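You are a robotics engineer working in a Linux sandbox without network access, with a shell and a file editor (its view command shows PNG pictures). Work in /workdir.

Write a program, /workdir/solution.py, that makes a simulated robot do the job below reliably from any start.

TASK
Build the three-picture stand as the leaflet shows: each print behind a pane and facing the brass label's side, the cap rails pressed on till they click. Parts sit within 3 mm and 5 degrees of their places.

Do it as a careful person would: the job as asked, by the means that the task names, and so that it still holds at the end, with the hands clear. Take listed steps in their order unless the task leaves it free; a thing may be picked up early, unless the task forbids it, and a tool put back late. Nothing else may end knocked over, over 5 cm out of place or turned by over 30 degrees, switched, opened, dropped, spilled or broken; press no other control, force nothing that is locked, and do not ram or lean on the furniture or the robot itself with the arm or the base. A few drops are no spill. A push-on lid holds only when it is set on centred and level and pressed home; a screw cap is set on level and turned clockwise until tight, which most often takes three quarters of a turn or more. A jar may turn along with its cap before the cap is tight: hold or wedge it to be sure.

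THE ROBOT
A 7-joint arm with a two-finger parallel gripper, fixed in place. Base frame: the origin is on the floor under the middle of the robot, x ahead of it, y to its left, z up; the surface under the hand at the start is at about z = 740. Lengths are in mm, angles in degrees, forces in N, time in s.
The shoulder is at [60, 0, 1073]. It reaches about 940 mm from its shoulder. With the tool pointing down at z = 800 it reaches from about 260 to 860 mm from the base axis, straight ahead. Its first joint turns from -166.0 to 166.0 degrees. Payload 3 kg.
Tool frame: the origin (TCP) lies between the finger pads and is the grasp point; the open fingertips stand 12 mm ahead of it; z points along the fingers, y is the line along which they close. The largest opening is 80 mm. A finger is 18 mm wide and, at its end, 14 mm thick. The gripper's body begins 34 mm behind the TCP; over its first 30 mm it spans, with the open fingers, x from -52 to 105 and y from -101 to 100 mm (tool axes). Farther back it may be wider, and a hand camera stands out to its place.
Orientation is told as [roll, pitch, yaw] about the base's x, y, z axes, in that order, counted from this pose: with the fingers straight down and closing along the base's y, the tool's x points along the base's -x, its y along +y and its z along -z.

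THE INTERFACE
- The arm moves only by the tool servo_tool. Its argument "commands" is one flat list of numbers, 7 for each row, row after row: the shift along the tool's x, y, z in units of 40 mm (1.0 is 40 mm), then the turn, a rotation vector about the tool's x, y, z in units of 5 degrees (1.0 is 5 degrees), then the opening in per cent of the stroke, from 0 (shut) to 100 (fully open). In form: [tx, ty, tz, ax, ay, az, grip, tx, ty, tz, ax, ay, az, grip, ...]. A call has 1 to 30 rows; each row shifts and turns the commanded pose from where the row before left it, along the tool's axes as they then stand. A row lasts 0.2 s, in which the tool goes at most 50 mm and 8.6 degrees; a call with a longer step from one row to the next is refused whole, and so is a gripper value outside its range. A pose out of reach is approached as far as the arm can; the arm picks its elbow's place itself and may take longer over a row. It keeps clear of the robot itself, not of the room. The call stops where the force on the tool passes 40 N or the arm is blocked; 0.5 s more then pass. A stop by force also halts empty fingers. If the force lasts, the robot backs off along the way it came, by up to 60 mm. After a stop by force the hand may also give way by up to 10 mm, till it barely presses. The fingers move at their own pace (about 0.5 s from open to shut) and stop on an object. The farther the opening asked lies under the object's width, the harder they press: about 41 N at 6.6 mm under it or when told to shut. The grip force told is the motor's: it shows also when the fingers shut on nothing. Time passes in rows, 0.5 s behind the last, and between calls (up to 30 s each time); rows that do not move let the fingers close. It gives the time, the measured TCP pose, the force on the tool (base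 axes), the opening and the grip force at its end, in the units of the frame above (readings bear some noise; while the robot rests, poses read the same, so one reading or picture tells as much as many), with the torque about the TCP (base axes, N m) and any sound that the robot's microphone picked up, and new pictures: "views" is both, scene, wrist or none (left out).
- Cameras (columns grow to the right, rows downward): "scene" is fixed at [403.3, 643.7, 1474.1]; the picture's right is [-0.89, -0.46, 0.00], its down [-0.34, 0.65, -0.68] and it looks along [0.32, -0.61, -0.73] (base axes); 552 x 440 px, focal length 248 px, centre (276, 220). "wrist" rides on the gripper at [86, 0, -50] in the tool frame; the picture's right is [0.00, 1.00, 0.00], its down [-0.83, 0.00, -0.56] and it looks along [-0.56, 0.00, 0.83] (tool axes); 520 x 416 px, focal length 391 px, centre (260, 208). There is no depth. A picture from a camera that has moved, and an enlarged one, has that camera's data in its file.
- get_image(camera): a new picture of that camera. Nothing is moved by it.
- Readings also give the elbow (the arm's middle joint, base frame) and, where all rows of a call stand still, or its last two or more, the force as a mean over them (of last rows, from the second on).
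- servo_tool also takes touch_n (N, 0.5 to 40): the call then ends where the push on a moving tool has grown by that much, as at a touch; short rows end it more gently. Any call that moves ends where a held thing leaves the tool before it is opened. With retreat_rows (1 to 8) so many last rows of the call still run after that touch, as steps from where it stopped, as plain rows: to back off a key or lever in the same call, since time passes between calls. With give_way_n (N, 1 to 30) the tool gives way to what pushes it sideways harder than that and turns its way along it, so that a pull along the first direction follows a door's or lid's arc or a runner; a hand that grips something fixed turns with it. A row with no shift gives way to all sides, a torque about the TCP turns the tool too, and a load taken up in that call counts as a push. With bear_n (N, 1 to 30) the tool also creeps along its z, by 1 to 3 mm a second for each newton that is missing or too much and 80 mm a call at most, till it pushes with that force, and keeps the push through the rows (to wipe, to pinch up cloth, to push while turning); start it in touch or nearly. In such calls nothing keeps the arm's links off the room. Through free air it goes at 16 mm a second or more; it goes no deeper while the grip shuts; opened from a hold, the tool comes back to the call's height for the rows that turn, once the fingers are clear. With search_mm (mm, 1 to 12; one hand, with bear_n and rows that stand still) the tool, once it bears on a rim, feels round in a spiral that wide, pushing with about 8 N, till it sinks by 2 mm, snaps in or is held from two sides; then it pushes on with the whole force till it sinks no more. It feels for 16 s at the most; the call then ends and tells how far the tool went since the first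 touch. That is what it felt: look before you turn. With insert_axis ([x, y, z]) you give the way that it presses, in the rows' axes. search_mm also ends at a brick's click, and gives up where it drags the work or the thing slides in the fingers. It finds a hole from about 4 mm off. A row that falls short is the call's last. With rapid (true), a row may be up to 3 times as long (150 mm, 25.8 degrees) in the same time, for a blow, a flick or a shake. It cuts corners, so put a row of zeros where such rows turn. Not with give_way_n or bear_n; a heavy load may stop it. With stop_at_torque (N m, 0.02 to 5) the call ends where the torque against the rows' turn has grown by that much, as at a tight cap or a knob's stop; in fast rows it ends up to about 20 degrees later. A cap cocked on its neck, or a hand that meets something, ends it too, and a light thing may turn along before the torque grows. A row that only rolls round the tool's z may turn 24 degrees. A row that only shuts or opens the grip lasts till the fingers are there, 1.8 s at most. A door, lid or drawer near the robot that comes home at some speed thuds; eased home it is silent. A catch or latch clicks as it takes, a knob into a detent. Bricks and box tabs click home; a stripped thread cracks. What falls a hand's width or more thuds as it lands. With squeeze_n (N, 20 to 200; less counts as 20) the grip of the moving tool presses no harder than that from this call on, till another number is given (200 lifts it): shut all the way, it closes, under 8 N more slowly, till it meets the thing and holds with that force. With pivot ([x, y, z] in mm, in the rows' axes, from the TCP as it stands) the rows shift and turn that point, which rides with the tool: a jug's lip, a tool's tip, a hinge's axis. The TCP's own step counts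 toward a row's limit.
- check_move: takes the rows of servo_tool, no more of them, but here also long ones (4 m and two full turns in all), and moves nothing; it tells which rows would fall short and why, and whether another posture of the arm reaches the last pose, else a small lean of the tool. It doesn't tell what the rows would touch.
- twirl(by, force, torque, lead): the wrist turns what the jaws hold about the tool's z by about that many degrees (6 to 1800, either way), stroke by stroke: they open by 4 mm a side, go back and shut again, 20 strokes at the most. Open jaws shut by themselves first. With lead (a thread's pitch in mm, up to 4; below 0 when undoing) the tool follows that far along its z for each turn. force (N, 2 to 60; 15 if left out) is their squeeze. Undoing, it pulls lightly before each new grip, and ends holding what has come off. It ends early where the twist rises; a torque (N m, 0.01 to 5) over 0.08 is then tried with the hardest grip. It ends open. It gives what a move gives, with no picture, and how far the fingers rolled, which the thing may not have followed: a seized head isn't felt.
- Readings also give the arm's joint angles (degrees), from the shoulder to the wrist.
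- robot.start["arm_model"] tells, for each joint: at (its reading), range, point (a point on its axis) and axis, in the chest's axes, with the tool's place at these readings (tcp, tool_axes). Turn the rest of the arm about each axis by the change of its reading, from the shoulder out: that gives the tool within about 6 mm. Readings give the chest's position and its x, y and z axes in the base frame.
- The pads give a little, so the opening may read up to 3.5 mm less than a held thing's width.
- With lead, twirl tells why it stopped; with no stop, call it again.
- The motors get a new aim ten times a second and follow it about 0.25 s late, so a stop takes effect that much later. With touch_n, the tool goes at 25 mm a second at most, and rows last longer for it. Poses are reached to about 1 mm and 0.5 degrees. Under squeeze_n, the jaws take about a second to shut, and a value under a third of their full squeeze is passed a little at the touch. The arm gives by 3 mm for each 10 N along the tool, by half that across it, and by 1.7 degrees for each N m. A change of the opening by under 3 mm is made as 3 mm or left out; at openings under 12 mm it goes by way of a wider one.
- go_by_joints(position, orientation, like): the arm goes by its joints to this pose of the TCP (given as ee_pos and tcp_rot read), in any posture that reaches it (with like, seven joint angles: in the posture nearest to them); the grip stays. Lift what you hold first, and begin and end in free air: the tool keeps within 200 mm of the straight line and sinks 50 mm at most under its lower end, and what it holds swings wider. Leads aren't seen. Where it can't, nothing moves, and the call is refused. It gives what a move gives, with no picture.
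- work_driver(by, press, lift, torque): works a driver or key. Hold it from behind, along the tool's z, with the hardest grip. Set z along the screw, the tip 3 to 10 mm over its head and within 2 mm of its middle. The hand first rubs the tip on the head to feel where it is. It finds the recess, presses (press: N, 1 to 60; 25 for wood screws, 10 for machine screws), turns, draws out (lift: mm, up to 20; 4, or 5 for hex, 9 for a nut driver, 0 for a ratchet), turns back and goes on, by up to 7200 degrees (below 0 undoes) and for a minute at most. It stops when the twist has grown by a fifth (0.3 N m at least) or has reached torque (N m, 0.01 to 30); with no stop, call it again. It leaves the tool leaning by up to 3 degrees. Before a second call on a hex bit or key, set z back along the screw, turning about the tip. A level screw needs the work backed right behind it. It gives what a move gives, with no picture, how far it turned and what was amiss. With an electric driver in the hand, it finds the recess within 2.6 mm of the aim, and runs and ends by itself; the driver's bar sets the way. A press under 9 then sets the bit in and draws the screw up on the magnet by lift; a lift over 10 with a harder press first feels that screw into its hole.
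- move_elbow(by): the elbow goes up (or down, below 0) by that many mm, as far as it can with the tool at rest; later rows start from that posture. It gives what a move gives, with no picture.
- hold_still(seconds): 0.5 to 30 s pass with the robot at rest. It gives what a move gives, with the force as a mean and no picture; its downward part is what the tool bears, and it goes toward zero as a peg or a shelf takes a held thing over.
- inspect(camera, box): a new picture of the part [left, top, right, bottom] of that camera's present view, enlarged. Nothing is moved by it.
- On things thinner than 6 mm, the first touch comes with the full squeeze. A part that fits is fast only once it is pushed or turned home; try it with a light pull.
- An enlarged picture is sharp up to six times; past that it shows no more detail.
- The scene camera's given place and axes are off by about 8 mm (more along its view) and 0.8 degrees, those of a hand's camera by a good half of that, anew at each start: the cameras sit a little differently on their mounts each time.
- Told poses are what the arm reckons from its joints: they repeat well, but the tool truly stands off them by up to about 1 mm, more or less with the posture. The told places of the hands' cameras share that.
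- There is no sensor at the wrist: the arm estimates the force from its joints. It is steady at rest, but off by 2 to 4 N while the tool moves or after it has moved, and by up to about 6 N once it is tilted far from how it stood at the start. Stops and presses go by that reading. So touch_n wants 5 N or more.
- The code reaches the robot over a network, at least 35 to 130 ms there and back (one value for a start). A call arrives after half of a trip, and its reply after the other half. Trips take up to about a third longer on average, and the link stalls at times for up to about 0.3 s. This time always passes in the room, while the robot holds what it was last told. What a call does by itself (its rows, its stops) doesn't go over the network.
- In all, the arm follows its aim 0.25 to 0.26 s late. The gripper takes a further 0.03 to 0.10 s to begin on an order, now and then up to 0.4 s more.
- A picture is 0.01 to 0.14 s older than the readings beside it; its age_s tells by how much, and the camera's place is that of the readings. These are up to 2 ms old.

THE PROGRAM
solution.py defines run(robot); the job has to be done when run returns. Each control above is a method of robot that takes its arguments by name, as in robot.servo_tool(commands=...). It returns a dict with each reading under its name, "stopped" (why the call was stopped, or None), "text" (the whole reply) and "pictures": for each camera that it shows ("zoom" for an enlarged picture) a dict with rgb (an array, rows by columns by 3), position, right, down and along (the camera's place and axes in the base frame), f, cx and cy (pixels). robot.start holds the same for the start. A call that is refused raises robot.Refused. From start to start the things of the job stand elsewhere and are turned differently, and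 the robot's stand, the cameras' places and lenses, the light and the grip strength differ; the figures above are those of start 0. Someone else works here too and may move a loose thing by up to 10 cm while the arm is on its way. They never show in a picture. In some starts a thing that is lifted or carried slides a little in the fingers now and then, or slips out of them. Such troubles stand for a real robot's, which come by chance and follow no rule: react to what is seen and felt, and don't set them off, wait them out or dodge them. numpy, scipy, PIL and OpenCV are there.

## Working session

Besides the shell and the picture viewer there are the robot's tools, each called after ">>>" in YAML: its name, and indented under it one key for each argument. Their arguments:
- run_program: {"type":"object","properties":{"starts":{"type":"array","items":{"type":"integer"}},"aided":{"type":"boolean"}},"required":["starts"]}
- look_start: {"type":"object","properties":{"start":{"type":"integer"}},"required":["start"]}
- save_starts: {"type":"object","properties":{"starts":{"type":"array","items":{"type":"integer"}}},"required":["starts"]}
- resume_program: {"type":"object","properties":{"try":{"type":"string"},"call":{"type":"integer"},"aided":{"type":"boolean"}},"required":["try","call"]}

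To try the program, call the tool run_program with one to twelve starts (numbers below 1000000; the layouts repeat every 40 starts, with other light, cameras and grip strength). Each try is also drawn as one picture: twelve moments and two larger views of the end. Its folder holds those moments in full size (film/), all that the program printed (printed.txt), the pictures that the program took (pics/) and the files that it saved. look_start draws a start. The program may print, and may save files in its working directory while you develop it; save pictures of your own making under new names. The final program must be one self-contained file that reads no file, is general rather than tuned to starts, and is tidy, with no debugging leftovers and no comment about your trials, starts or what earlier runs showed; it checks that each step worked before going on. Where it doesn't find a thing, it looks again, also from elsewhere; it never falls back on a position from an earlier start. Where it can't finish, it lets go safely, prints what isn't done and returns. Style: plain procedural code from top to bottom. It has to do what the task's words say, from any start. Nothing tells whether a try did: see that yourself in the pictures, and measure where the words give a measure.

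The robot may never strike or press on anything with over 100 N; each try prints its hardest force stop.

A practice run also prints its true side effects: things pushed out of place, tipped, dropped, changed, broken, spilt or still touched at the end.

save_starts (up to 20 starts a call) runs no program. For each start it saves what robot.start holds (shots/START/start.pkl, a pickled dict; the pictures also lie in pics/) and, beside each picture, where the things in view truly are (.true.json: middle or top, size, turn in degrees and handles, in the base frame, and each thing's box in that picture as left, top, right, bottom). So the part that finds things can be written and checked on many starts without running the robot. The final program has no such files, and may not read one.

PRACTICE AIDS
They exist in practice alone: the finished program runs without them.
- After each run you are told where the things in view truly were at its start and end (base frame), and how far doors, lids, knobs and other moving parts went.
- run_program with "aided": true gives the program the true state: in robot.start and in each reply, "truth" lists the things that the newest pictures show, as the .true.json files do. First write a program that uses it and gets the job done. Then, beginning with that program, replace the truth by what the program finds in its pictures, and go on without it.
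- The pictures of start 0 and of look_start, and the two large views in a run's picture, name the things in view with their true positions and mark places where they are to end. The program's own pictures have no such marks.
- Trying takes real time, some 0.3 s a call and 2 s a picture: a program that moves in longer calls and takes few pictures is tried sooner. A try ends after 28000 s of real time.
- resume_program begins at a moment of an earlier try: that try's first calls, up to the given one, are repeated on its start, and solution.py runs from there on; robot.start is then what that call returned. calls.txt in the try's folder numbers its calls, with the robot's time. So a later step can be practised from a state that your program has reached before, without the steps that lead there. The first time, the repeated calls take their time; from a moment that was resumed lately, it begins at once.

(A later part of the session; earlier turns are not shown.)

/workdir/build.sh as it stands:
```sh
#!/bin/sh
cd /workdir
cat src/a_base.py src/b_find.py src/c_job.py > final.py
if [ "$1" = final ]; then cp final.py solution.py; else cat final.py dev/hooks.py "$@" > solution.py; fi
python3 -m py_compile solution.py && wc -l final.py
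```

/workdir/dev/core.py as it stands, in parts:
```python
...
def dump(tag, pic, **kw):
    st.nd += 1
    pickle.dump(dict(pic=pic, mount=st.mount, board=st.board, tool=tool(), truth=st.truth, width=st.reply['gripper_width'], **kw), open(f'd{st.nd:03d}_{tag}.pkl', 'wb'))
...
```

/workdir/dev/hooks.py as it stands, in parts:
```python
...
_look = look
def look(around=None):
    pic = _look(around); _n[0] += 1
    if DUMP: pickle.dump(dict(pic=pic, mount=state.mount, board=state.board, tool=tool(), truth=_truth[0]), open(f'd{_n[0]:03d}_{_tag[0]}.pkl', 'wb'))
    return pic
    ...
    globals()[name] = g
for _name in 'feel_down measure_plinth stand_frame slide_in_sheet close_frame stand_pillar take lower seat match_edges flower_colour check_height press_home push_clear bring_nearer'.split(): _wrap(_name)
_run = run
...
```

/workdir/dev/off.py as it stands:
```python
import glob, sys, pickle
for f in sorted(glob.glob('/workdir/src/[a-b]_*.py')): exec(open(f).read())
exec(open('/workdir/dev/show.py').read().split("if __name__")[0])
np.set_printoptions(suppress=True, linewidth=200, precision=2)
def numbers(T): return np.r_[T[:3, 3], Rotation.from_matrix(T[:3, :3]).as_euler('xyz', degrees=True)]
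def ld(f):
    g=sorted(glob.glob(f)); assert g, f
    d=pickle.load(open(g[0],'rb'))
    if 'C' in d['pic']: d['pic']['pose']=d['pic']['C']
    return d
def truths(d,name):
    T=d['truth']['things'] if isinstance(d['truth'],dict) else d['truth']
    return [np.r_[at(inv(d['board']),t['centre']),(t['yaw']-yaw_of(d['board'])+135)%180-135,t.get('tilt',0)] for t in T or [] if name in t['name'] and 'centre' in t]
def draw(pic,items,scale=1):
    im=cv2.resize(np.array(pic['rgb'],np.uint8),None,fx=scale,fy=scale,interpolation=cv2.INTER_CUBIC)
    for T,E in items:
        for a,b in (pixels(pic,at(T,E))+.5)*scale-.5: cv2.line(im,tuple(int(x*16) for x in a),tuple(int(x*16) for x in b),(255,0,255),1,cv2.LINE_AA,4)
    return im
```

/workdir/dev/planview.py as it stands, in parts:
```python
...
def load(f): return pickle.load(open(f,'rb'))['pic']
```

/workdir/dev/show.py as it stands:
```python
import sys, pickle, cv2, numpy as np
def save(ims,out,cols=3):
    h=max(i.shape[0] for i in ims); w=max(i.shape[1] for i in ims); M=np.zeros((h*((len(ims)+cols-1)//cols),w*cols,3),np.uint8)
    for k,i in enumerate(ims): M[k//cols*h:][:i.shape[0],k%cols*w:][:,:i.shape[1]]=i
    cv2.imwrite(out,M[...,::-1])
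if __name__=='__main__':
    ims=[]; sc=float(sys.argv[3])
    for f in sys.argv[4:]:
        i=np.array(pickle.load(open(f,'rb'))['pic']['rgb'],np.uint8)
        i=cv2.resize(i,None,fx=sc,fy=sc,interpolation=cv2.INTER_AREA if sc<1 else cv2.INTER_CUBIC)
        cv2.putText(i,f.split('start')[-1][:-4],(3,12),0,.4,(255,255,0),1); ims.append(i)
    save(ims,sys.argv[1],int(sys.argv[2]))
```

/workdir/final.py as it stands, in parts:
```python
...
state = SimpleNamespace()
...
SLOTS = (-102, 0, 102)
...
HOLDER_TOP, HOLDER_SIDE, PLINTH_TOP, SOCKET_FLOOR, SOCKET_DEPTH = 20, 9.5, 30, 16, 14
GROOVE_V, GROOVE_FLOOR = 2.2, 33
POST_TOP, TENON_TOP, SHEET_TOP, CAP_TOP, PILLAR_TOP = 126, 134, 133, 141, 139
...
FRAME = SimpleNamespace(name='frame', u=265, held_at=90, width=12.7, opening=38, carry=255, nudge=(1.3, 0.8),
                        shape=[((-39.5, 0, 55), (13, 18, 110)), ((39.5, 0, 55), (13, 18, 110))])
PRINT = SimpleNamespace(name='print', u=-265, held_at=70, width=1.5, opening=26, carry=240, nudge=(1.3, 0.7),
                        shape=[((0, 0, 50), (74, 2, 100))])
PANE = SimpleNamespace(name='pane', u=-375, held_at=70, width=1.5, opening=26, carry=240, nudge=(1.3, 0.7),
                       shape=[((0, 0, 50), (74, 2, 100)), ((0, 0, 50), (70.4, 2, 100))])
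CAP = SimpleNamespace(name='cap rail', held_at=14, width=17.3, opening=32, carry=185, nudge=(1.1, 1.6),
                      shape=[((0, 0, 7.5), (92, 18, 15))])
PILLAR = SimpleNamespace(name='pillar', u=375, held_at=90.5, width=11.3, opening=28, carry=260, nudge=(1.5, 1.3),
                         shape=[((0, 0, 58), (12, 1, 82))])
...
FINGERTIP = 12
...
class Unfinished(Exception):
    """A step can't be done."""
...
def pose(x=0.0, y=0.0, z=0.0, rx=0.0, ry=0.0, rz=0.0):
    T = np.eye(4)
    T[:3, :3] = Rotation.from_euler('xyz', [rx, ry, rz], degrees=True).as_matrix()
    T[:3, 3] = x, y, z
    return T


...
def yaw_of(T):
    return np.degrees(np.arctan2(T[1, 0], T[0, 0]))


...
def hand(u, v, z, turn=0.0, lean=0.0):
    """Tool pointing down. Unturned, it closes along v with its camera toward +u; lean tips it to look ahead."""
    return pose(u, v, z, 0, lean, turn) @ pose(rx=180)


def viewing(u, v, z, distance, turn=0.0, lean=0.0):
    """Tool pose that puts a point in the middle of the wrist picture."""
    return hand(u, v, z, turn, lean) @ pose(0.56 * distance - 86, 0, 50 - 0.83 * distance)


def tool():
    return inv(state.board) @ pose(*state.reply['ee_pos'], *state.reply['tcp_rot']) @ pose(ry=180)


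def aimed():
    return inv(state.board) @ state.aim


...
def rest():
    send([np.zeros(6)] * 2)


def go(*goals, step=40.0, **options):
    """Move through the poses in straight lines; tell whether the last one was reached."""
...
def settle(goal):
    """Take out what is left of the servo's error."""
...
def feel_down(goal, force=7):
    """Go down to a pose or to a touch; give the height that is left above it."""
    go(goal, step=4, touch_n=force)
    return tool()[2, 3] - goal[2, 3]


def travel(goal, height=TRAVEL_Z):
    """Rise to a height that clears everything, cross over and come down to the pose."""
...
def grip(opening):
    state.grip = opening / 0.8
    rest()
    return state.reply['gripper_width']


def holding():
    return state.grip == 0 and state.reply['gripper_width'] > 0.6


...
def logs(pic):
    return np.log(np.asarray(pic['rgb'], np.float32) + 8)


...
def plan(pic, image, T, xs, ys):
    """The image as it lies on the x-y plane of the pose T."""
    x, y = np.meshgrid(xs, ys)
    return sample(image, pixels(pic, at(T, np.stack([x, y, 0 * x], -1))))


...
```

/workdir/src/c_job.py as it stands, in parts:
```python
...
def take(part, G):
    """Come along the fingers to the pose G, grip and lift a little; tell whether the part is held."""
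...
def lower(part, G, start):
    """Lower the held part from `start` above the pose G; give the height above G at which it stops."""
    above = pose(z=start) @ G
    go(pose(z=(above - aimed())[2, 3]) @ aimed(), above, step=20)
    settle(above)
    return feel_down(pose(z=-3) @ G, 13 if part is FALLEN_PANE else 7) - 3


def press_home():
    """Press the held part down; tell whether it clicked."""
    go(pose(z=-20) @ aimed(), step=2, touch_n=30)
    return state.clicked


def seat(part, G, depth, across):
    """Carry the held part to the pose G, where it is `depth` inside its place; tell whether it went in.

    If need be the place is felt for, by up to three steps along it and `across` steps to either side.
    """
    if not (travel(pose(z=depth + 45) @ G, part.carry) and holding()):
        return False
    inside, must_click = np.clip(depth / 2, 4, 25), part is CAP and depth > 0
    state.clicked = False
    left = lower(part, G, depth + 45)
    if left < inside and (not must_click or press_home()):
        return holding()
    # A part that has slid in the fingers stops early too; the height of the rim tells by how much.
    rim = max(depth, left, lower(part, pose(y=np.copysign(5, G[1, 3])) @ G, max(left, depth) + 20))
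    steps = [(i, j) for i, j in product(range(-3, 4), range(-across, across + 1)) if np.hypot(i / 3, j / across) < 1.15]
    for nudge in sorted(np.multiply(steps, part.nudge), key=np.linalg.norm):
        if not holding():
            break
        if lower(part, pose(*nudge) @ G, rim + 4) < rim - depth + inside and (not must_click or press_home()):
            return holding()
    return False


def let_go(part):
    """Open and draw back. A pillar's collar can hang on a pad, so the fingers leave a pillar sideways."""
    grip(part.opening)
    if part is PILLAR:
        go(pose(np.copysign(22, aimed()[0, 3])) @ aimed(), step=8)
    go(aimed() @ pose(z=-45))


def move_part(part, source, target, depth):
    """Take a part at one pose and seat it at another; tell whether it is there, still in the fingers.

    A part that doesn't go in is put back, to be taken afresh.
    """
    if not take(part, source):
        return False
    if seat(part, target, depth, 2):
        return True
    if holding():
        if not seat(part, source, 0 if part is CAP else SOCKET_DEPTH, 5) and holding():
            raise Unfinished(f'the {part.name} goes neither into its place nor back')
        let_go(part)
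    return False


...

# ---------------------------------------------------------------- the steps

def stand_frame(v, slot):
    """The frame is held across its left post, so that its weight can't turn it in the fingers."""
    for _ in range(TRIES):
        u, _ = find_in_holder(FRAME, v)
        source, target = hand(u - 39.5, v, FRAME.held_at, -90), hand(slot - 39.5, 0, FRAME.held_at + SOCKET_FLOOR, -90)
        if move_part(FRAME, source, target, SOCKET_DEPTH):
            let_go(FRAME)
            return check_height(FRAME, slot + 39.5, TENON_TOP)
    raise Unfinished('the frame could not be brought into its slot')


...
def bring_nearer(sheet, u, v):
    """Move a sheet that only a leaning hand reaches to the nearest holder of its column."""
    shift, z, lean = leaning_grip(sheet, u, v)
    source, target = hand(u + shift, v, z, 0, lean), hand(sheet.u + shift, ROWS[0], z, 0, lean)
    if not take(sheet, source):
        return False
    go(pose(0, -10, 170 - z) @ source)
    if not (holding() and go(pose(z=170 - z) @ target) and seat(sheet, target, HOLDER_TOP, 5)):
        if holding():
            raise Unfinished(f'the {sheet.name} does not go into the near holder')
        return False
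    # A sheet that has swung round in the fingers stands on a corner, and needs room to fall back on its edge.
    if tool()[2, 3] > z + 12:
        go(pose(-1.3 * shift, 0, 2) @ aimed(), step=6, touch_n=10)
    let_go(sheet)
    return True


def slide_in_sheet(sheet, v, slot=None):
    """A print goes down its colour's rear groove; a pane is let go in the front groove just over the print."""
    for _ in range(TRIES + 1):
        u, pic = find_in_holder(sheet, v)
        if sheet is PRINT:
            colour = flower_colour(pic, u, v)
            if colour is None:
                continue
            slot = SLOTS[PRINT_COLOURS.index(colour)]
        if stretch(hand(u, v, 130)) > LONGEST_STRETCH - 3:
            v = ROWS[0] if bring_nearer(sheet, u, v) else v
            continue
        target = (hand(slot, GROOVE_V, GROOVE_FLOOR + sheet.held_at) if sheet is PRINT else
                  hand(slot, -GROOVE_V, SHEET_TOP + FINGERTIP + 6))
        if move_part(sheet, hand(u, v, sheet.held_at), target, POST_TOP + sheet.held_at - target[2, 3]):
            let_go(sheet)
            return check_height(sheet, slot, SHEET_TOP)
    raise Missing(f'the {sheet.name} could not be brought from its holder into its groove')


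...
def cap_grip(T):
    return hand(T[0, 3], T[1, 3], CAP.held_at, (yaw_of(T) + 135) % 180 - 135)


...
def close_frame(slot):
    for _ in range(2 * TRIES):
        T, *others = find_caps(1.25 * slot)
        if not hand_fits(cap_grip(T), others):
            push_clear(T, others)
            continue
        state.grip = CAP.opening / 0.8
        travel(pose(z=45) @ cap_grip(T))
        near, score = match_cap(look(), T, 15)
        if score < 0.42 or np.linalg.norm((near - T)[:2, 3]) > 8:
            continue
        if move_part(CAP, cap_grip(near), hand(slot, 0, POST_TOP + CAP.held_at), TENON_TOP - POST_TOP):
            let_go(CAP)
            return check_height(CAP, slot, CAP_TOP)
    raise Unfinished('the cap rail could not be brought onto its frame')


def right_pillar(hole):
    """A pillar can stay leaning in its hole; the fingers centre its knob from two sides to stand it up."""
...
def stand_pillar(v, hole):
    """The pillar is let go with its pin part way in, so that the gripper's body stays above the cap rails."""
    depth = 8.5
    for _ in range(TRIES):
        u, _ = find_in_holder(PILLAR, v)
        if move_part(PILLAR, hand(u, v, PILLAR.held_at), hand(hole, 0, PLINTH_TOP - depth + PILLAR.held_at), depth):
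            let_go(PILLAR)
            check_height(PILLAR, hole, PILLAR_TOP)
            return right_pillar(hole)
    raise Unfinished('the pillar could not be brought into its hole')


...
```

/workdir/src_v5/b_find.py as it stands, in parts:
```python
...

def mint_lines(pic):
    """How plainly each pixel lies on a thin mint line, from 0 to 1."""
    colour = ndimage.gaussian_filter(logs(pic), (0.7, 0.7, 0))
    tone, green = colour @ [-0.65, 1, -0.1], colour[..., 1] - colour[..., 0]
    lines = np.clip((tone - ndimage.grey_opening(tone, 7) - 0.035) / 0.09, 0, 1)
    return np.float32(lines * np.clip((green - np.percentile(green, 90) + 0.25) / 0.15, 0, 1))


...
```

```bash
cd /workdir && python3 - <<'EOF'
import re
p='src/c_job.py'; s=open(p).read()
def rep(a,b,n=1):
    global s
    assert s.count(a)==n,(a,s.count(a)); s=s.replace(a,b)
rep('''    """Carry the held part to the pose G, where it is `depth` inside its place; tell whether it went in.

    If need be the place is felt for, by up to three steps along it and `across` steps to either side.
    """
    if not (travel(pose(z=depth + 45) @ G, part.carry) and holding()):
        return False
''','''    """Carry the held part to the pose G, where it is `depth` inside its place; tell whether it may be in.

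    If need be the place is felt for, by up to three steps along it and `across` steps to either side.
    A part that slips out of the fingers right over its place can fall into it, which is left to be checked.
    """
    if not (travel(pose(z=depth + 45) @ G, part.carry) and holding()):
        return not holding() and np.hypot(*(tool() - G)[:2, 3]) < 10
''')
rep('''    if left < inside and (not must_click or press_home()):
        return holding()
''','''    if not holding() or left < inside and (not must_click or press_home()):
        return True
''')
rep('''        if not holding():
            break
        if lower(part, pose(*nudge) @ G, rim + 4) < rim - depth + inside and (not must_click or press_home()):
            return holding()
''','''        left = lower(part, pose(*nudge) @ G, rim + 4)
        if not holding() or left < rim - depth + inside and (not must_click or press_home()):
            return True
''')
open(p,'w').write(s)
EOF
cat > dev/topdata.py <<'EOF'

_sis = slide_in_sheet; _have = {}; _k = [0]
def _shots():
    for slot in SLOTS:
        for name, view in (('a', (250, -90, 10)), ('b', (200, -90, -10))):
            travel(viewing(slot, 0, 110, *view))
            pic = _look([[slot + x, 0, z] for x in (-55, 55) for z in (90, 145)]); _k[0] += 1
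            pickle.dump(dict(pic=pic, slot=slot, have=_have.get(slot, 0), view=name), open(f'top{_k[0]:03d}.pkl', 'wb'))
_ch = check_height
def check_height(part, u, top):
    r = _ch(part, u, top)
    if part in (PRINT, PANE):
        _have[u] = _have.get(u, 0) + 1
        n = sum(_have.values())
        if n in (2, 5): _shots()
        if n == 5: raise Unfinished('enough')
    return r
DUMP = False
EOF
./build.sh dev/topdata.py
```

```text
968 final.py
```

>>> run_program:
  starts: [221,222,226,203]

```text
start 221: the program ran to its end; ended at 331 s after 216 calls; force stops 0; side effects: none; picture: runs/105_start221/film.png
truly, at the start (base frame, mm): grooved gilt frame middle [648.0, 323.0, 808.0], turned -45.0 degrees; red flower print middle [197.0, 621.0, 799.0], turned -45.0 degrees; acrylic pane middle [197.0, 777.0, 799.0], turned -45.0 degrees; grooved gilt frame middle [571.0, 245.0, 808.0], turned -45.0 degrees; blue flower print middle [119.0, 543.0, 799.0], turned -45.0 degrees; acrylic pane middle [119.0, 699.0, 799.0], turned -45.0 degrees; grooved gilt frame middle [493.0, 168.0, 808.0], turned -45.0 degrees; yellow flower print middle [275.0, 699.0, 799.0], turned -45.0 degrees; acrylic pane middle [41.0, 621.0, 799.0], turned -45.0 degrees; brass pillar middle [705.0, 224.0, 810.0], turned -45.0 degrees; brass pillar middle [634.0, 153.0, 810.0], turned -45.0 degrees; cap rail middle [231.0, 457.0, 756.0], turned -41.0 degrees; cap rail middle [320.0, 369.0, 756.0], turned -48.0 degrees; cap rail middle [408.0, 281.0, 756.0], turned -43.0 degrees; mantel job board middle [383.0, 433.0, 754.0], turned -45.0 degrees; walnut plinth middle [422.0, 472.0, 764.0], turned -45.0 degrees
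truly, at the end (base frame, mm): grooved gilt frame middle [350.0, 544.0, 824.0], turned -45.0 degrees; red flower print middle [352.0, 546.0, 832.0], turned -45.0 degrees; acrylic pane middle [197.0, 777.0, 799.0], turned -45.0 degrees; grooved gilt frame middle [422.0, 472.0, 824.0], turned -45.0 degrees; blue flower print middle [424.0, 473.0, 832.0], turned -45.0 degrees; acrylic pane middle [421.0, 470.0, 832.0], turned -45.0 degrees; grooved gilt frame middle [495.0, 400.0, 824.0], turned -45.0 degrees; yellow flower print middle [496.0, 402.0, 832.0], turned -45.0 degrees; acrylic pane middle [348.0, 543.0, 832.0], turned -45.0 degrees; cap rail middle [231.0, 458.0, 756.0], turned -41.0 degrees; cap rail middle [320.0, 369.0, 756.0], turned -48.0 degrees; cap rail middle [408.0, 281.0, 756.0], turned -43.0 degrees; mantel job board middle [383.0, 433.0, 754.0], turned -45.0 degrees; walnut plinth middle [422.0, 472.0, 764.0], turned -45.0 degrees
Stopped: enough. Not done: panes, cap rails, pillars.
J [  -4  -19    0   78  -46   22 -109] [ 75  58  60 161  10  67  76]

start 222: the program ran to its end; ended at 336 s after 212 calls; force stops 0; side effects: none; picture: runs/105_start222/film.png
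truly, at the start (base frame, mm): grooved gilt frame middle [613.0, 358.0, 808.0], turned -45.0 degrees; red flower print middle [161.0, 656.0, 799.0], turned -45.0 degrees; acrylic pane middle [161.0, 812.0, 799.0], turned -45.0 degrees; grooved gilt frame middle [535.0, 281.0, 808.0], turned -45.0 degrees; blue flower print middle [84.0, 579.0, 799.0], turned -45.0 degrees; acrylic pane middle [84.0, 734.0, 799.0], turned -45.0 degrees; grooved gilt frame middle [458.0, 203.0, 808.0], turned -45.0 degrees; yellow flower print middle [239.0, 734.0, 799.0], turned -45.0 degrees; acrylic pane middle [6.0, 656.0, 799.0], turned -45.0 degrees; brass pillar middle [670.0, 260.0, 810.0], turned -45.0 degrees; brass pillar middle [599.0, 189.0, 810.0], turned -45.0 degrees; cap rail middle [183.0, 510.0, 756.0], turned -58.0 degrees; cap rail middle [284.0, 404.0, 756.0], turned -48.0 degrees; cap rail middle [372.0, 331.0, 756.0], turned -52.0 degrees; mantel job board middle [348.0, 468.0, 754.0], turned -45.0 degrees; walnut plinth middle [387.0, 507.0, 764.0], turned -45.0 degrees
truly, at the end (base frame, mm): grooved gilt frame middle [315.0, 579.0, 824.0], turned -45.0 degrees; red flower print middle [317.0, 581.0, 832.0], turned -45.0 degrees; acrylic pane middle [161.0, 812.0, 799.0], turned -45.0 degrees; grooved gilt frame middle [387.0, 507.0, 824.0], turned -45.0 degrees; blue flower print middle [388.0, 509.0, 832.0], turned -45.0 degrees; acrylic pane middle [385.0, 506.0, 832.0], turned -45.0 degrees; grooved gilt frame middle [459.0, 435.0, 824.0], turned -45.0 degrees; yellow flower print middle [461.0, 436.0, 832.0], turned -45.0 degrees; acrylic pane middle [313.0, 578.0, 832.0], turned -45.0 degrees; brass pillar middle [670.0, 260.0, 810.0], turned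 -45.0 degrees; brass pillar middle [599.0, 189.0, 810.0], turned -45.0 degrees; cap rail middle [183.0, 510.0, 756.0], turned -58.0 degrees; cap rail middle [284.0, 404.0, 756.0], turned -48.0 degrees; cap rail middle [372.0, 331.0, 756.0], turned -52.0 degrees; mantel job board middle [348.0, 468.0, 754.0], turned -45.0 degrees; walnut plinth middle [387.0, 507.0, 764.0], turned -45.0 degrees
Stopped: enough. Not done: panes, cap rails, pillars.
J [  18  -24  -12   70  -39   22 -109] [ 83  59  48 166   6  68  76]

start 226: the program ran to its end; ended at 338 s after 213 calls; force stops 0; side effects: none; picture: runs/105_start226/film.png
truly, at the start (base frame, mm): grooved gilt frame middle [613.0, 358.0, 808.0], turned -45.0 degrees; red flower print middle [161.0, 656.0, 799.0], turned -45.0 degrees; acrylic pane middle [161.0, 812.0, 799.0], turned -45.0 degrees; grooved gilt frame middle [535.0, 281.0, 808.0], turned -45.0 degrees; blue flower print middle [84.0, 579.0, 799.0], turned -45.0 degrees; acrylic pane middle [84.0, 734.0, 799.0], turned -45.0 degrees; grooved gilt frame middle [458.0, 203.0, 808.0], turned -45.0 degrees; yellow flower print middle [239.0, 734.0, 799.0], turned -45.0 degrees; acrylic pane middle [6.0, 656.0, 799.0], turned -45.0 degrees; brass pillar middle [670.0, 260.0, 810.0], turned -45.0 degrees; brass pillar middle [599.0, 189.0, 810.0], turned -45.0 degrees; cap rail middle [196.0, 493.0, 756.0], turned -41.0 degrees; cap rail middle [284.0, 404.0, 756.0], turned -48.0 degrees; cap rail middle [373.0, 316.0, 756.0], turned -43.0 degrees; mantel job board middle [348.0, 468.0, 754.0], turned -45.0 degrees; walnut plinth middle [387.0, 507.0, 764.0], turned -45.0 degrees
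truly, at the end (base frame, mm): grooved gilt frame middle [314.0, 579.0, 824.0], turned -45.0 degrees; red flower print middle [316.0, 581.0, 832.0], turned -45.0 degrees; acrylic pane middle [161.0, 812.0, 799.0], turned -45.0 degrees; grooved gilt frame middle [387.0, 507.0, 824.0], turned -45.0 degrees; blue flower print middle [389.0, 508.0, 832.0], turned -45.0 degrees; acrylic pane middle [385.0, 506.0, 832.0], turned -45.0 degrees; grooved gilt frame middle [459.0, 435.0, 824.0], turned -45.0 degrees; yellow flower print middle [460.0, 438.0, 832.0], turned -45.0 degrees; acrylic pane middle [313.0, 577.0, 832.0], turned -45.0 degrees; brass pillar middle [670.0, 260.0, 810.0], turned -45.0 degrees; brass pillar middle [599.0, 189.0, 810.0], turned -45.0 degrees; cap rail middle [196.0, 493.0, 756.0], turned -41.0 degrees; cap rail middle [284.0, 404.0, 756.0], turned -48.0 degrees; cap rail middle [373.0, 316.0, 756.0], turned -43.0 degrees; mantel job board middle [348.0, 468.0, 754.0], turned -45.0 degrees; walnut plinth middle [387.0, 507.0, 764.0], turned -45.0 degrees
Stopped: enough. Not done: panes, cap rails, pillars.
J [  19  -24  -14   70  -39   22 -110] [ 84  59  47 165   6  68  76]

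start 203: the program ran to its end; ended at 328 s after 222 calls; force stops 0; side effects: none; picture: runs/105_start203/film.png
truly, at the start (base frame, mm): grooved gilt frame middle [578.0, 323.0, 808.0], turned -45.0 degrees; red flower print middle [126.0, 621.0, 799.0], turned -45.0 degrees; acrylic pane middle [126.0, 777.0, 799.0], turned -45.0 degrees; grooved gilt frame middle [500.0, 245.0, 808.0], turned -45.0 degrees; blue flower print middle [48.0, 543.0, 799.0], turned -45.0 degrees; acrylic pane middle [48.0, 699.0, 799.0], turned -45.0 degrees; grooved gilt frame middle [422.0, 168.0, 808.0], turned -45.0 degrees; yellow flower print middle [204.0, 699.0, 799.0], turned -45.0 degrees; acrylic pane middle [-29.0, 621.0, 799.0], turned -45.0 degrees; brass pillar middle [634.0, 224.0, 810.0], turned -45.0 degrees; brass pillar middle [564.0, 153.0, 810.0], turned -45.0 degrees; cap rail middle [161.0, 457.0, 756.0], turned -41.0 degrees; cap rail middle [258.0, 359.0, 756.0], turned 133.0 degrees; cap rail middle [337.0, 281.0, 756.0], turned -43.0 degrees; walnut plinth middle [351.0, 472.0, 764.0], turned -45.0 degrees; mantel job board middle [313.0, 433.0, 754.0], turned -45.0 degrees
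truly, at the end (base frame, mm): grooved gilt frame middle [279.0, 544.0, 824.0], turned -45.0 degrees; red flower print middle [281.0, 546.0, 832.0], turned -45.0 degrees; acrylic pane middle [126.0, 777.0, 799.0], turned -45.0 degrees; grooved gilt frame middle [351.0, 472.0, 824.0], turned -45.0 degrees; blue flower print middle [354.0, 474.0, 832.0], turned -45.0 degrees; acrylic pane middle [350.0, 470.0, 832.0], turned -45.0 degrees; grooved gilt frame middle [424.0, 400.0, 824.0], turned -45.0 degrees; yellow flower print middle [425.0, 402.0, 832.0], turned -45.0 degrees; acrylic pane middle [278.0, 543.0, 832.0], turned -45.0 degrees; brass pillar middle [634.0, 224.0, 810.0], turned -45.0 degrees; brass pillar middle [564.0, 153.0, 810.0], turned -45.0 degrees; cap rail middle [161.0, 458.0, 756.0], turned -41.0 degrees; cap rail middle [258.0, 359.0, 756.0], turned 133.0 degrees; cap rail middle [337.0, 281.0, 756.0], turned -43.0 degrees; mantel job board middle [313.0, 433.0, 754.0], turned -45.0 degrees; walnut plinth middle [351.0, 472.0, 764.0], turned -45.0 degrees
Stopped: enough. Not done: panes, cap rails, pillars.
J [  -9  -34  -10   84  -49   18 -112] [ 78  56  70 173  14  64  84]
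```

```bash
cd /workdir && cp good_v5.py solution.py; ls runs/105_*/top*.pkl | wc -l
```

```text
48
```

```bash
cd /workdir && cat > /tmp/t1.py <<'EOF'
exec(open('/workdir/dev/off.py').read())
ds=[pickle.load(open(f,'rb')) for f in sorted(glob.glob('runs/105_*/top*.pkl'))]
rows=[]
for view in 'ab':
  for have in (0,1,2):
    sel=[d for d in ds if d['view']==view and d['have']==have]
    sel=sel[::max(1,len(sel)//4)][:4]
    ims=[]
    for d in sel:
        pic=d['pic']
        v=plan(pic,np.float32(pic['rgb']),pose(d['slot'],0,SHEET_TOP),np.arange(-50,50,1/3),np.arange(-20,20,1/3))
        ims.append(np.pad(np.nan_to_num(v)[::-1],((2,2),(2,2),(0,0))))
    rows.append(np.hstack(ims))
cv2.imwrite('/tmp/top.png',np.vstack(rows)[...,::-1].astype(np.uint8))
for view in 'ab':
  for have in (0,1,2):
    out=[]
    for d in ds:
        if d['view']==view and d['have']==have:
            pic=d['pic']; s=[]
            for v in (GROOVE_V,-GROOVE_V):
                g=np.median(plan(pic,logs(pic)[...,1],pose(d['slot'],v,SHEET_TOP),np.arange(-25.,26),np.arange(-3,3.01,.25)),1)
                s.append(g[9:16].max()-max(g[:6].min(),g[19:].min()))
            out.append(np.round(s,2))
    print(view,have,*out)
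EOF
python3 /tmp/t1.py
```

```text
a 0 [ 0.01 -0.01] [ 0.02 -0.02] [ 0.02 -0.02] [ 0.01 -0.01]
a 1 [0.33 0.02] [0.29 0.  ] [0.2  0.01] [0.49 0.  ] [0.47 0.02] [ 0.34 -0.  ] [0.37 0.  ] [0.31 0.01] [0.35 0.01] [0.33 0.02] [0.25 0.01] [0.28 0.  ]
a 2 [0.33 0.55] [0.32 0.53] [0.58 0.68] [0.52 0.71] [0.37 0.64] [0.32 0.61] [0.32 0.57] [0.26 0.63]
b 0 [-0.01 -0.01] [-0.    0.01] [ 0.   -0.01] [0. 0.]
b 1 [ 0.39 -0.  ] [0.29 0.01] [0.14 0.  ] [ 0.45 -0.  ] [ 0.41 -0.  ] [0.33 0.  ] [ 0.58 -0.  ] [0.53 0.02] [ 0.38 -0.  ] [0.5  0.02] [0.42 0.02] [ 0.25 -0.  ]
b 2 [0.52 0.57] [0.46 0.5 ] [0.56 0.63] [0.56 0.59] [0.68 0.73] [0.6  0.66] [0.59 0.62] [0.58 0.6 ]
```

View /tmp/top.png

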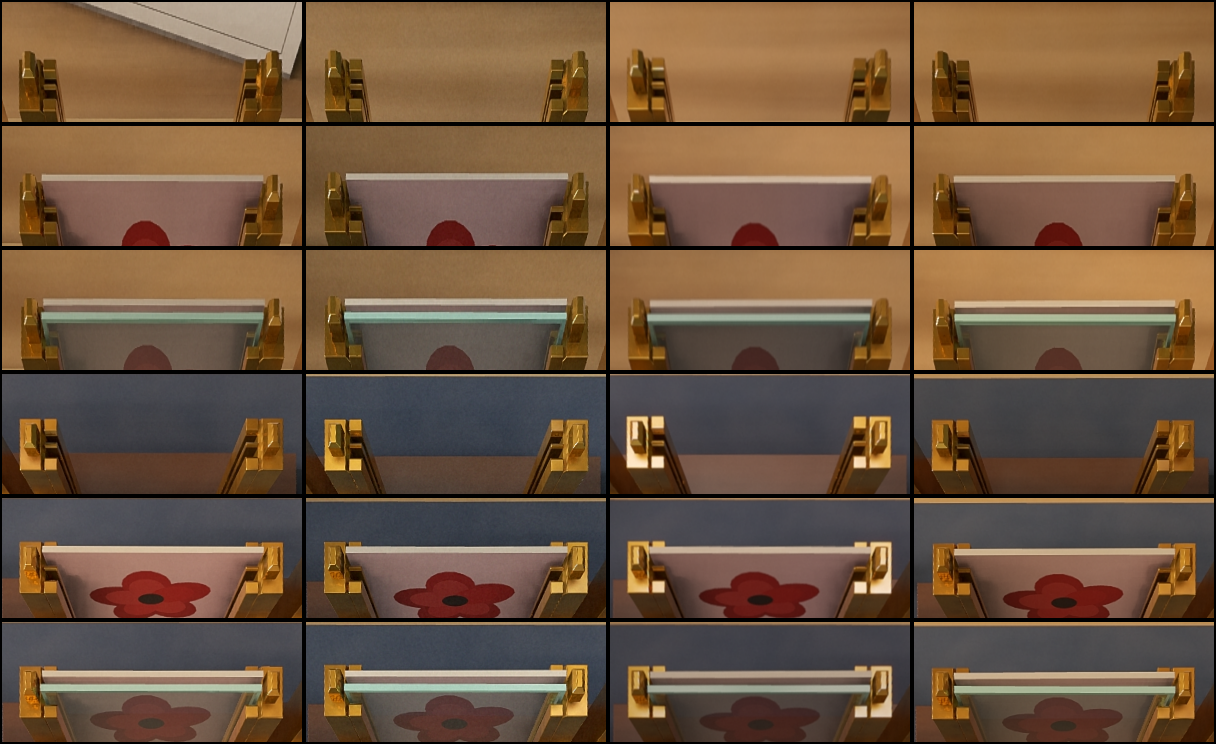

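```bash
cd /workdir && python3 - <<'EOF'
p='src/c_job.py'; s=open(p).read()
def rep(a,b,n=1):
    global s
    assert s.count(a)==n,(a,s.count(a)); s=s.replace(a,b)
rep('''    """Take a part at one pose and seat it at another; tell whether it is there, still in the fingers.

    A part that doesn't go in is put back, to be taken afresh.
    """
    if not take(part, source):
        return False
    if seat(part, target, depth, 2):
        return True
    if holding():
        if not seat(part, source, 0 if part is CAP else SOCKET_DEPTH, 5) and holding():
            raise Unfinished(f'the {part.name} goes neither into its place nor back')
        let_go(part)
    return False
''','''    """Take a part at one pose, seat it at another and let go; tell whether it may be there.

    A part that doesn't go in is put back, to be taken afresh.
    """
    if not take(part, source):
        return False
    seated = seat(part, target, depth, 2)
    if not seated and holding():
        if not seat(part, source, 0 if part is CAP else SOCKET_DEPTH, 5) and holding():
            raise Unfinished(f'the {part.name} goes neither into its place nor back')
    let_go(part)
    return seated
''')
a=s.index('def check_height'); b=s.index('# ---------------------------------------------------------------- the steps')
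s=s[:a]+'''def stands(part, u, top):
    """Feel with shut fingertips whether a part stands in its place."""
    G = hand(u, 0, top + FINGERTIP, yaw_of(aimed()))
    travel(pose(z=35) @ G)
    grip(0)
    if holding():
        raise Unfinished(f'the {part.name} stayed in the fingers')
    height = feel_down(pose(z=-5.5) @ G, 12) - 5.5
    go(pose(z=25) @ G)
    if height > 3:
        raise Unfinished(f'the {part.name} stands too high')
    return height > -3


'''+s[b:]
rep('''        if move_part(FRAME, source, target, SOCKET_DEPTH):
            let_go(FRAME)
            return check_height(FRAME, slot + 39.5, TENON_TOP)
''','''        if move_part(FRAME, source, target, SOCKET_DEPTH) and stands(FRAME, slot + 39.5, TENON_TOP):
            return
''')
rep('''        if move_part(sheet, hand(u, v, sheet.held_at), target, POST_TOP + sheet.held_at - target[2, 3]):
            let_go(sheet)
            return check_height(sheet, slot, SHEET_TOP)
''','''        depth = POST_TOP + sheet.held_at - target[2, 3]
        if move_part(sheet, hand(u, v, sheet.held_at), target, depth) and in_groove(*target[:2, 3]):
            return
''')
rep('''        if move_part(CAP, cap_grip(near), hand(slot, 0, POST_TOP + CAP.held_at), TENON_TOP - POST_TOP):
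            let_go(CAP)
            return check_height(CAP, slot, CAP_TOP)
''','''        target = hand(slot, 0, POST_TOP + CAP.held_at)
        if move_part(CAP, cap_grip(near), target, TENON_TOP - POST_TOP) and stands(CAP, slot, CAP_TOP):
            return
''')
rep('''        if move_part(PILLAR, hand(u, v, PILLAR.held_at), hand(hole, 0, PLINTH_TOP - depth + PILLAR.held_at), depth):
            let_go(PILLAR)
            check_height(PILLAR, hole, PILLAR_TOP)
            return right_pillar(hole)
''','''        target = hand(hole, 0, PLINTH_TOP - depth + PILLAR.held_at)
        if move_part(PILLAR, hand(u, v, PILLAR.held_at), target, depth) and stands(PILLAR, hole, PILLAR_TOP):
            return right_pillar(hole)
''')
rep('''    if tool()[2, 3] > z + 12:
''','''    if holding() and tool()[2, 3] > z + 12:
''')
open(p,'w').write(s)
p='src/b_find.py'; s=open(p).read()
rep('''def mint_lines(pic):''','''def in_groove(u, v):
    """Whether a sheet stands in the groove at u, v: its top edge shows as a bright line."""
    for distance, lean in ((200, -10), (250, 10)):
        travel(viewing(u, 0, 110, distance, -90, lean))
        pic = look([[u + x, 0, SHEET_TOP] for x in (-55, 55)])
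        top = plan(pic, logs(pic), pose(u, v, SHEET_TOP), np.arange(-25.0, 26), np.linspace(-3, 3, 25))
        across = np.median(top, 1)
        if (across[9:16].max(0) - np.maximum(across[:6].min(0), across[19:].min(0))).max() > 0.1:
            return True
    return False


def mint_lines(pic):''')
open(p,'w').write(s)
EOF
sed -i 's/check_height press_home/stands in_groove press_home/' dev/hooks.py
cat > /tmp/t2.py <<'EOF'
exec(open('/workdir/dev/off.py').read())
ds=[pickle.load(open(f,'rb')) for f in sorted(glob.glob('runs/105_*/top*.pkl'))]
for view in 'ab':
  for have in (0,1,2):
    out=[]
    for d in ds:
        if d['view']==view and d['have']==have:
            pic=d['pic']; s=[]
            for v in (GROOVE_V,-GROOVE_V):
                across=np.median(plan(pic,logs(pic),pose(d['slot'],v,SHEET_TOP),np.arange(-25.,26),np.linspace(-3,3,25)),1)
                s.append((across[9:16].max(0) - np.maximum(across[:6].min(0), across[19:].min(0))).max())
            out.append(np.round(s,2))
    print(view,have,*out)
EOF
python3 /tmp/t2.py; sed -n 60,90p src/c_job.py
```

```text
a 0 [ 0.01 -0.01] [ 0.02 -0.01] [ 0.04 -0.01] [ 0.02 -0.01]
a 1 [0.41 0.02] [0.29 0.  ] [0.33 0.01] [0.49 0.  ] [0.47 0.02] [0.46 0.  ] [0.64 0.01] [0.37 0.01] [0.51 0.01] [0.58 0.02] [0.32 0.01] [0.42 0.  ]
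a 2 [0.47 0.57] [0.43 0.53] [0.63 0.68] [0.6  0.71] [0.61 0.67] [0.48 0.61] [0.62 0.63] [0.55 0.63]
b 0 [-0.01 -0.  ] [0.   0.01] [ 0.01 -0.01] [0.01 0.01]
b 1 [ 0.39 -0.  ] [0.35 0.01] [0.25 0.  ] [ 0.45 -0.  ] [ 0.5 -0. ] [0.44 0.  ] [0.58 0.02] [0.6  0.02] [ 0.5 -0. ] [0.52 0.04] [0.47 0.03] [ 0.39 -0.  ]
b 2 [0.52 0.6 ] [0.6 0.5] [0.56 0.63] [0.74 0.59] [0.68 0.75] [0.76 0.68] [0.59 0.66] [0.7 0.6]
    grip(part.opening)
    if part is PILLAR:
        go(pose(np.copysign(22, aimed()[0, 3])) @ aimed(), step=8)
    go(aimed() @ pose(z=-45))


def move_part(part, source, target, depth):
    """Take a part at one pose, seat it at another and let go; tell whether it may be there.

    A part that doesn't go in is put back, to be taken afresh.
    """
    if not take(part, source):
        return False
    seated = seat(part, target, depth, 2)
    if not seated and holding():
        if not seat(part, source, 0 if part is CAP else SOCKET_DEPTH, 5) and holding():
            raise Unfinished(f'the {part.name} goes neither into its place nor back')
    let_go(part)
    return seated


def stands(part, u, top):
    """Feel with shut fingertips whether a part stands in its place."""
    G = hand(u, 0, top + FINGERTIP, yaw_of(aimed()))
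    travel(pose(z=35) @ G)
    grip(0)
    if holding():
        raise Unfinished(f'the {part.name} stayed in the fingers')
    height = feel_down(pose(z=-5.5) @ G, 12) - 5.5
    go(pose(z=25) @ G)
    if height > 3:
```

```bash
cd /workdir && python3 - <<'EOF'
p='src/c_job.py'; s=open(p).read()
def rep(a,b,n=1):
    global s
    assert s.count(a)==n,(a,s.count(a)); s=s.replace(a,b)
rep('''    seated = seat(part, target, depth, 2)
    if not seated and holding():
        if not seat(part, source, 0 if part is CAP else SOCKET_DEPTH, 5) and holding():
            raise Unfinished(f'the {part.name} goes neither into its place nor back')
    let_go(part)
    return seated
''','''    if seat(part, target, depth, 2):
        let_go(part)
        return True
    if holding():
        if not seat(part, source, 0 if part is CAP else SOCKET_DEPTH, 5) and holding():
            raise Unfinished(f'the {part.name} goes neither into its place nor back')
        let_go(part)
    return False
''')
open(p,'w').write(s)
EOF
sed -i 's/\.max() > 0\.1:/.max() > 0.12:/' src/b_find.py
cat > dev/inj2.py <<'EOF'

_lower0 = lower; _rng = [None]; _done = set()
KINDS = [(PRINT, PANE), (CAP, PILLAR), (FRAME, PRINT), (CAP, PANE), (PILLAR, CAP), (PANE, FRAME)]
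def lower(part, G, start):
    if _rng[0] is None:
        _rng[0] = np.random.default_rng(int(state.board[0, 3] * 100)); _rng.append(KINDS[_rng[0].integers(6)] if ONLY is None else ONLY); print('kinds', [k.name for k in _rng[1]])
    rng = _rng[0]; key = (id(part), round(G[0, 3] / 30))
    if any(part is k for k in _rng[1]) and key not in _done and holding() and start > 40:
        _done.add(key)
        h = rng.uniform(start - 45 - (20 if part in (PRINT, PANE) else 0), start)
        go(pose(z=h) @ G, step=20); settle(pose(z=h) @ G)
        state.grip = (part.width + 5) / 0.8; rest(); rest(); state.grip = 0; rest(); rest()
        print('drop', part.name, 'u', round(G[0, 3]), 'from', round(h - start + 45), 'w', state.reply['gripper_width'])
        start = h
    return _lower0(part, G, start)
DUMP = False; ONLY = None
EOF
./build.sh dev/inj2.py
```

```text
979 final.py
```

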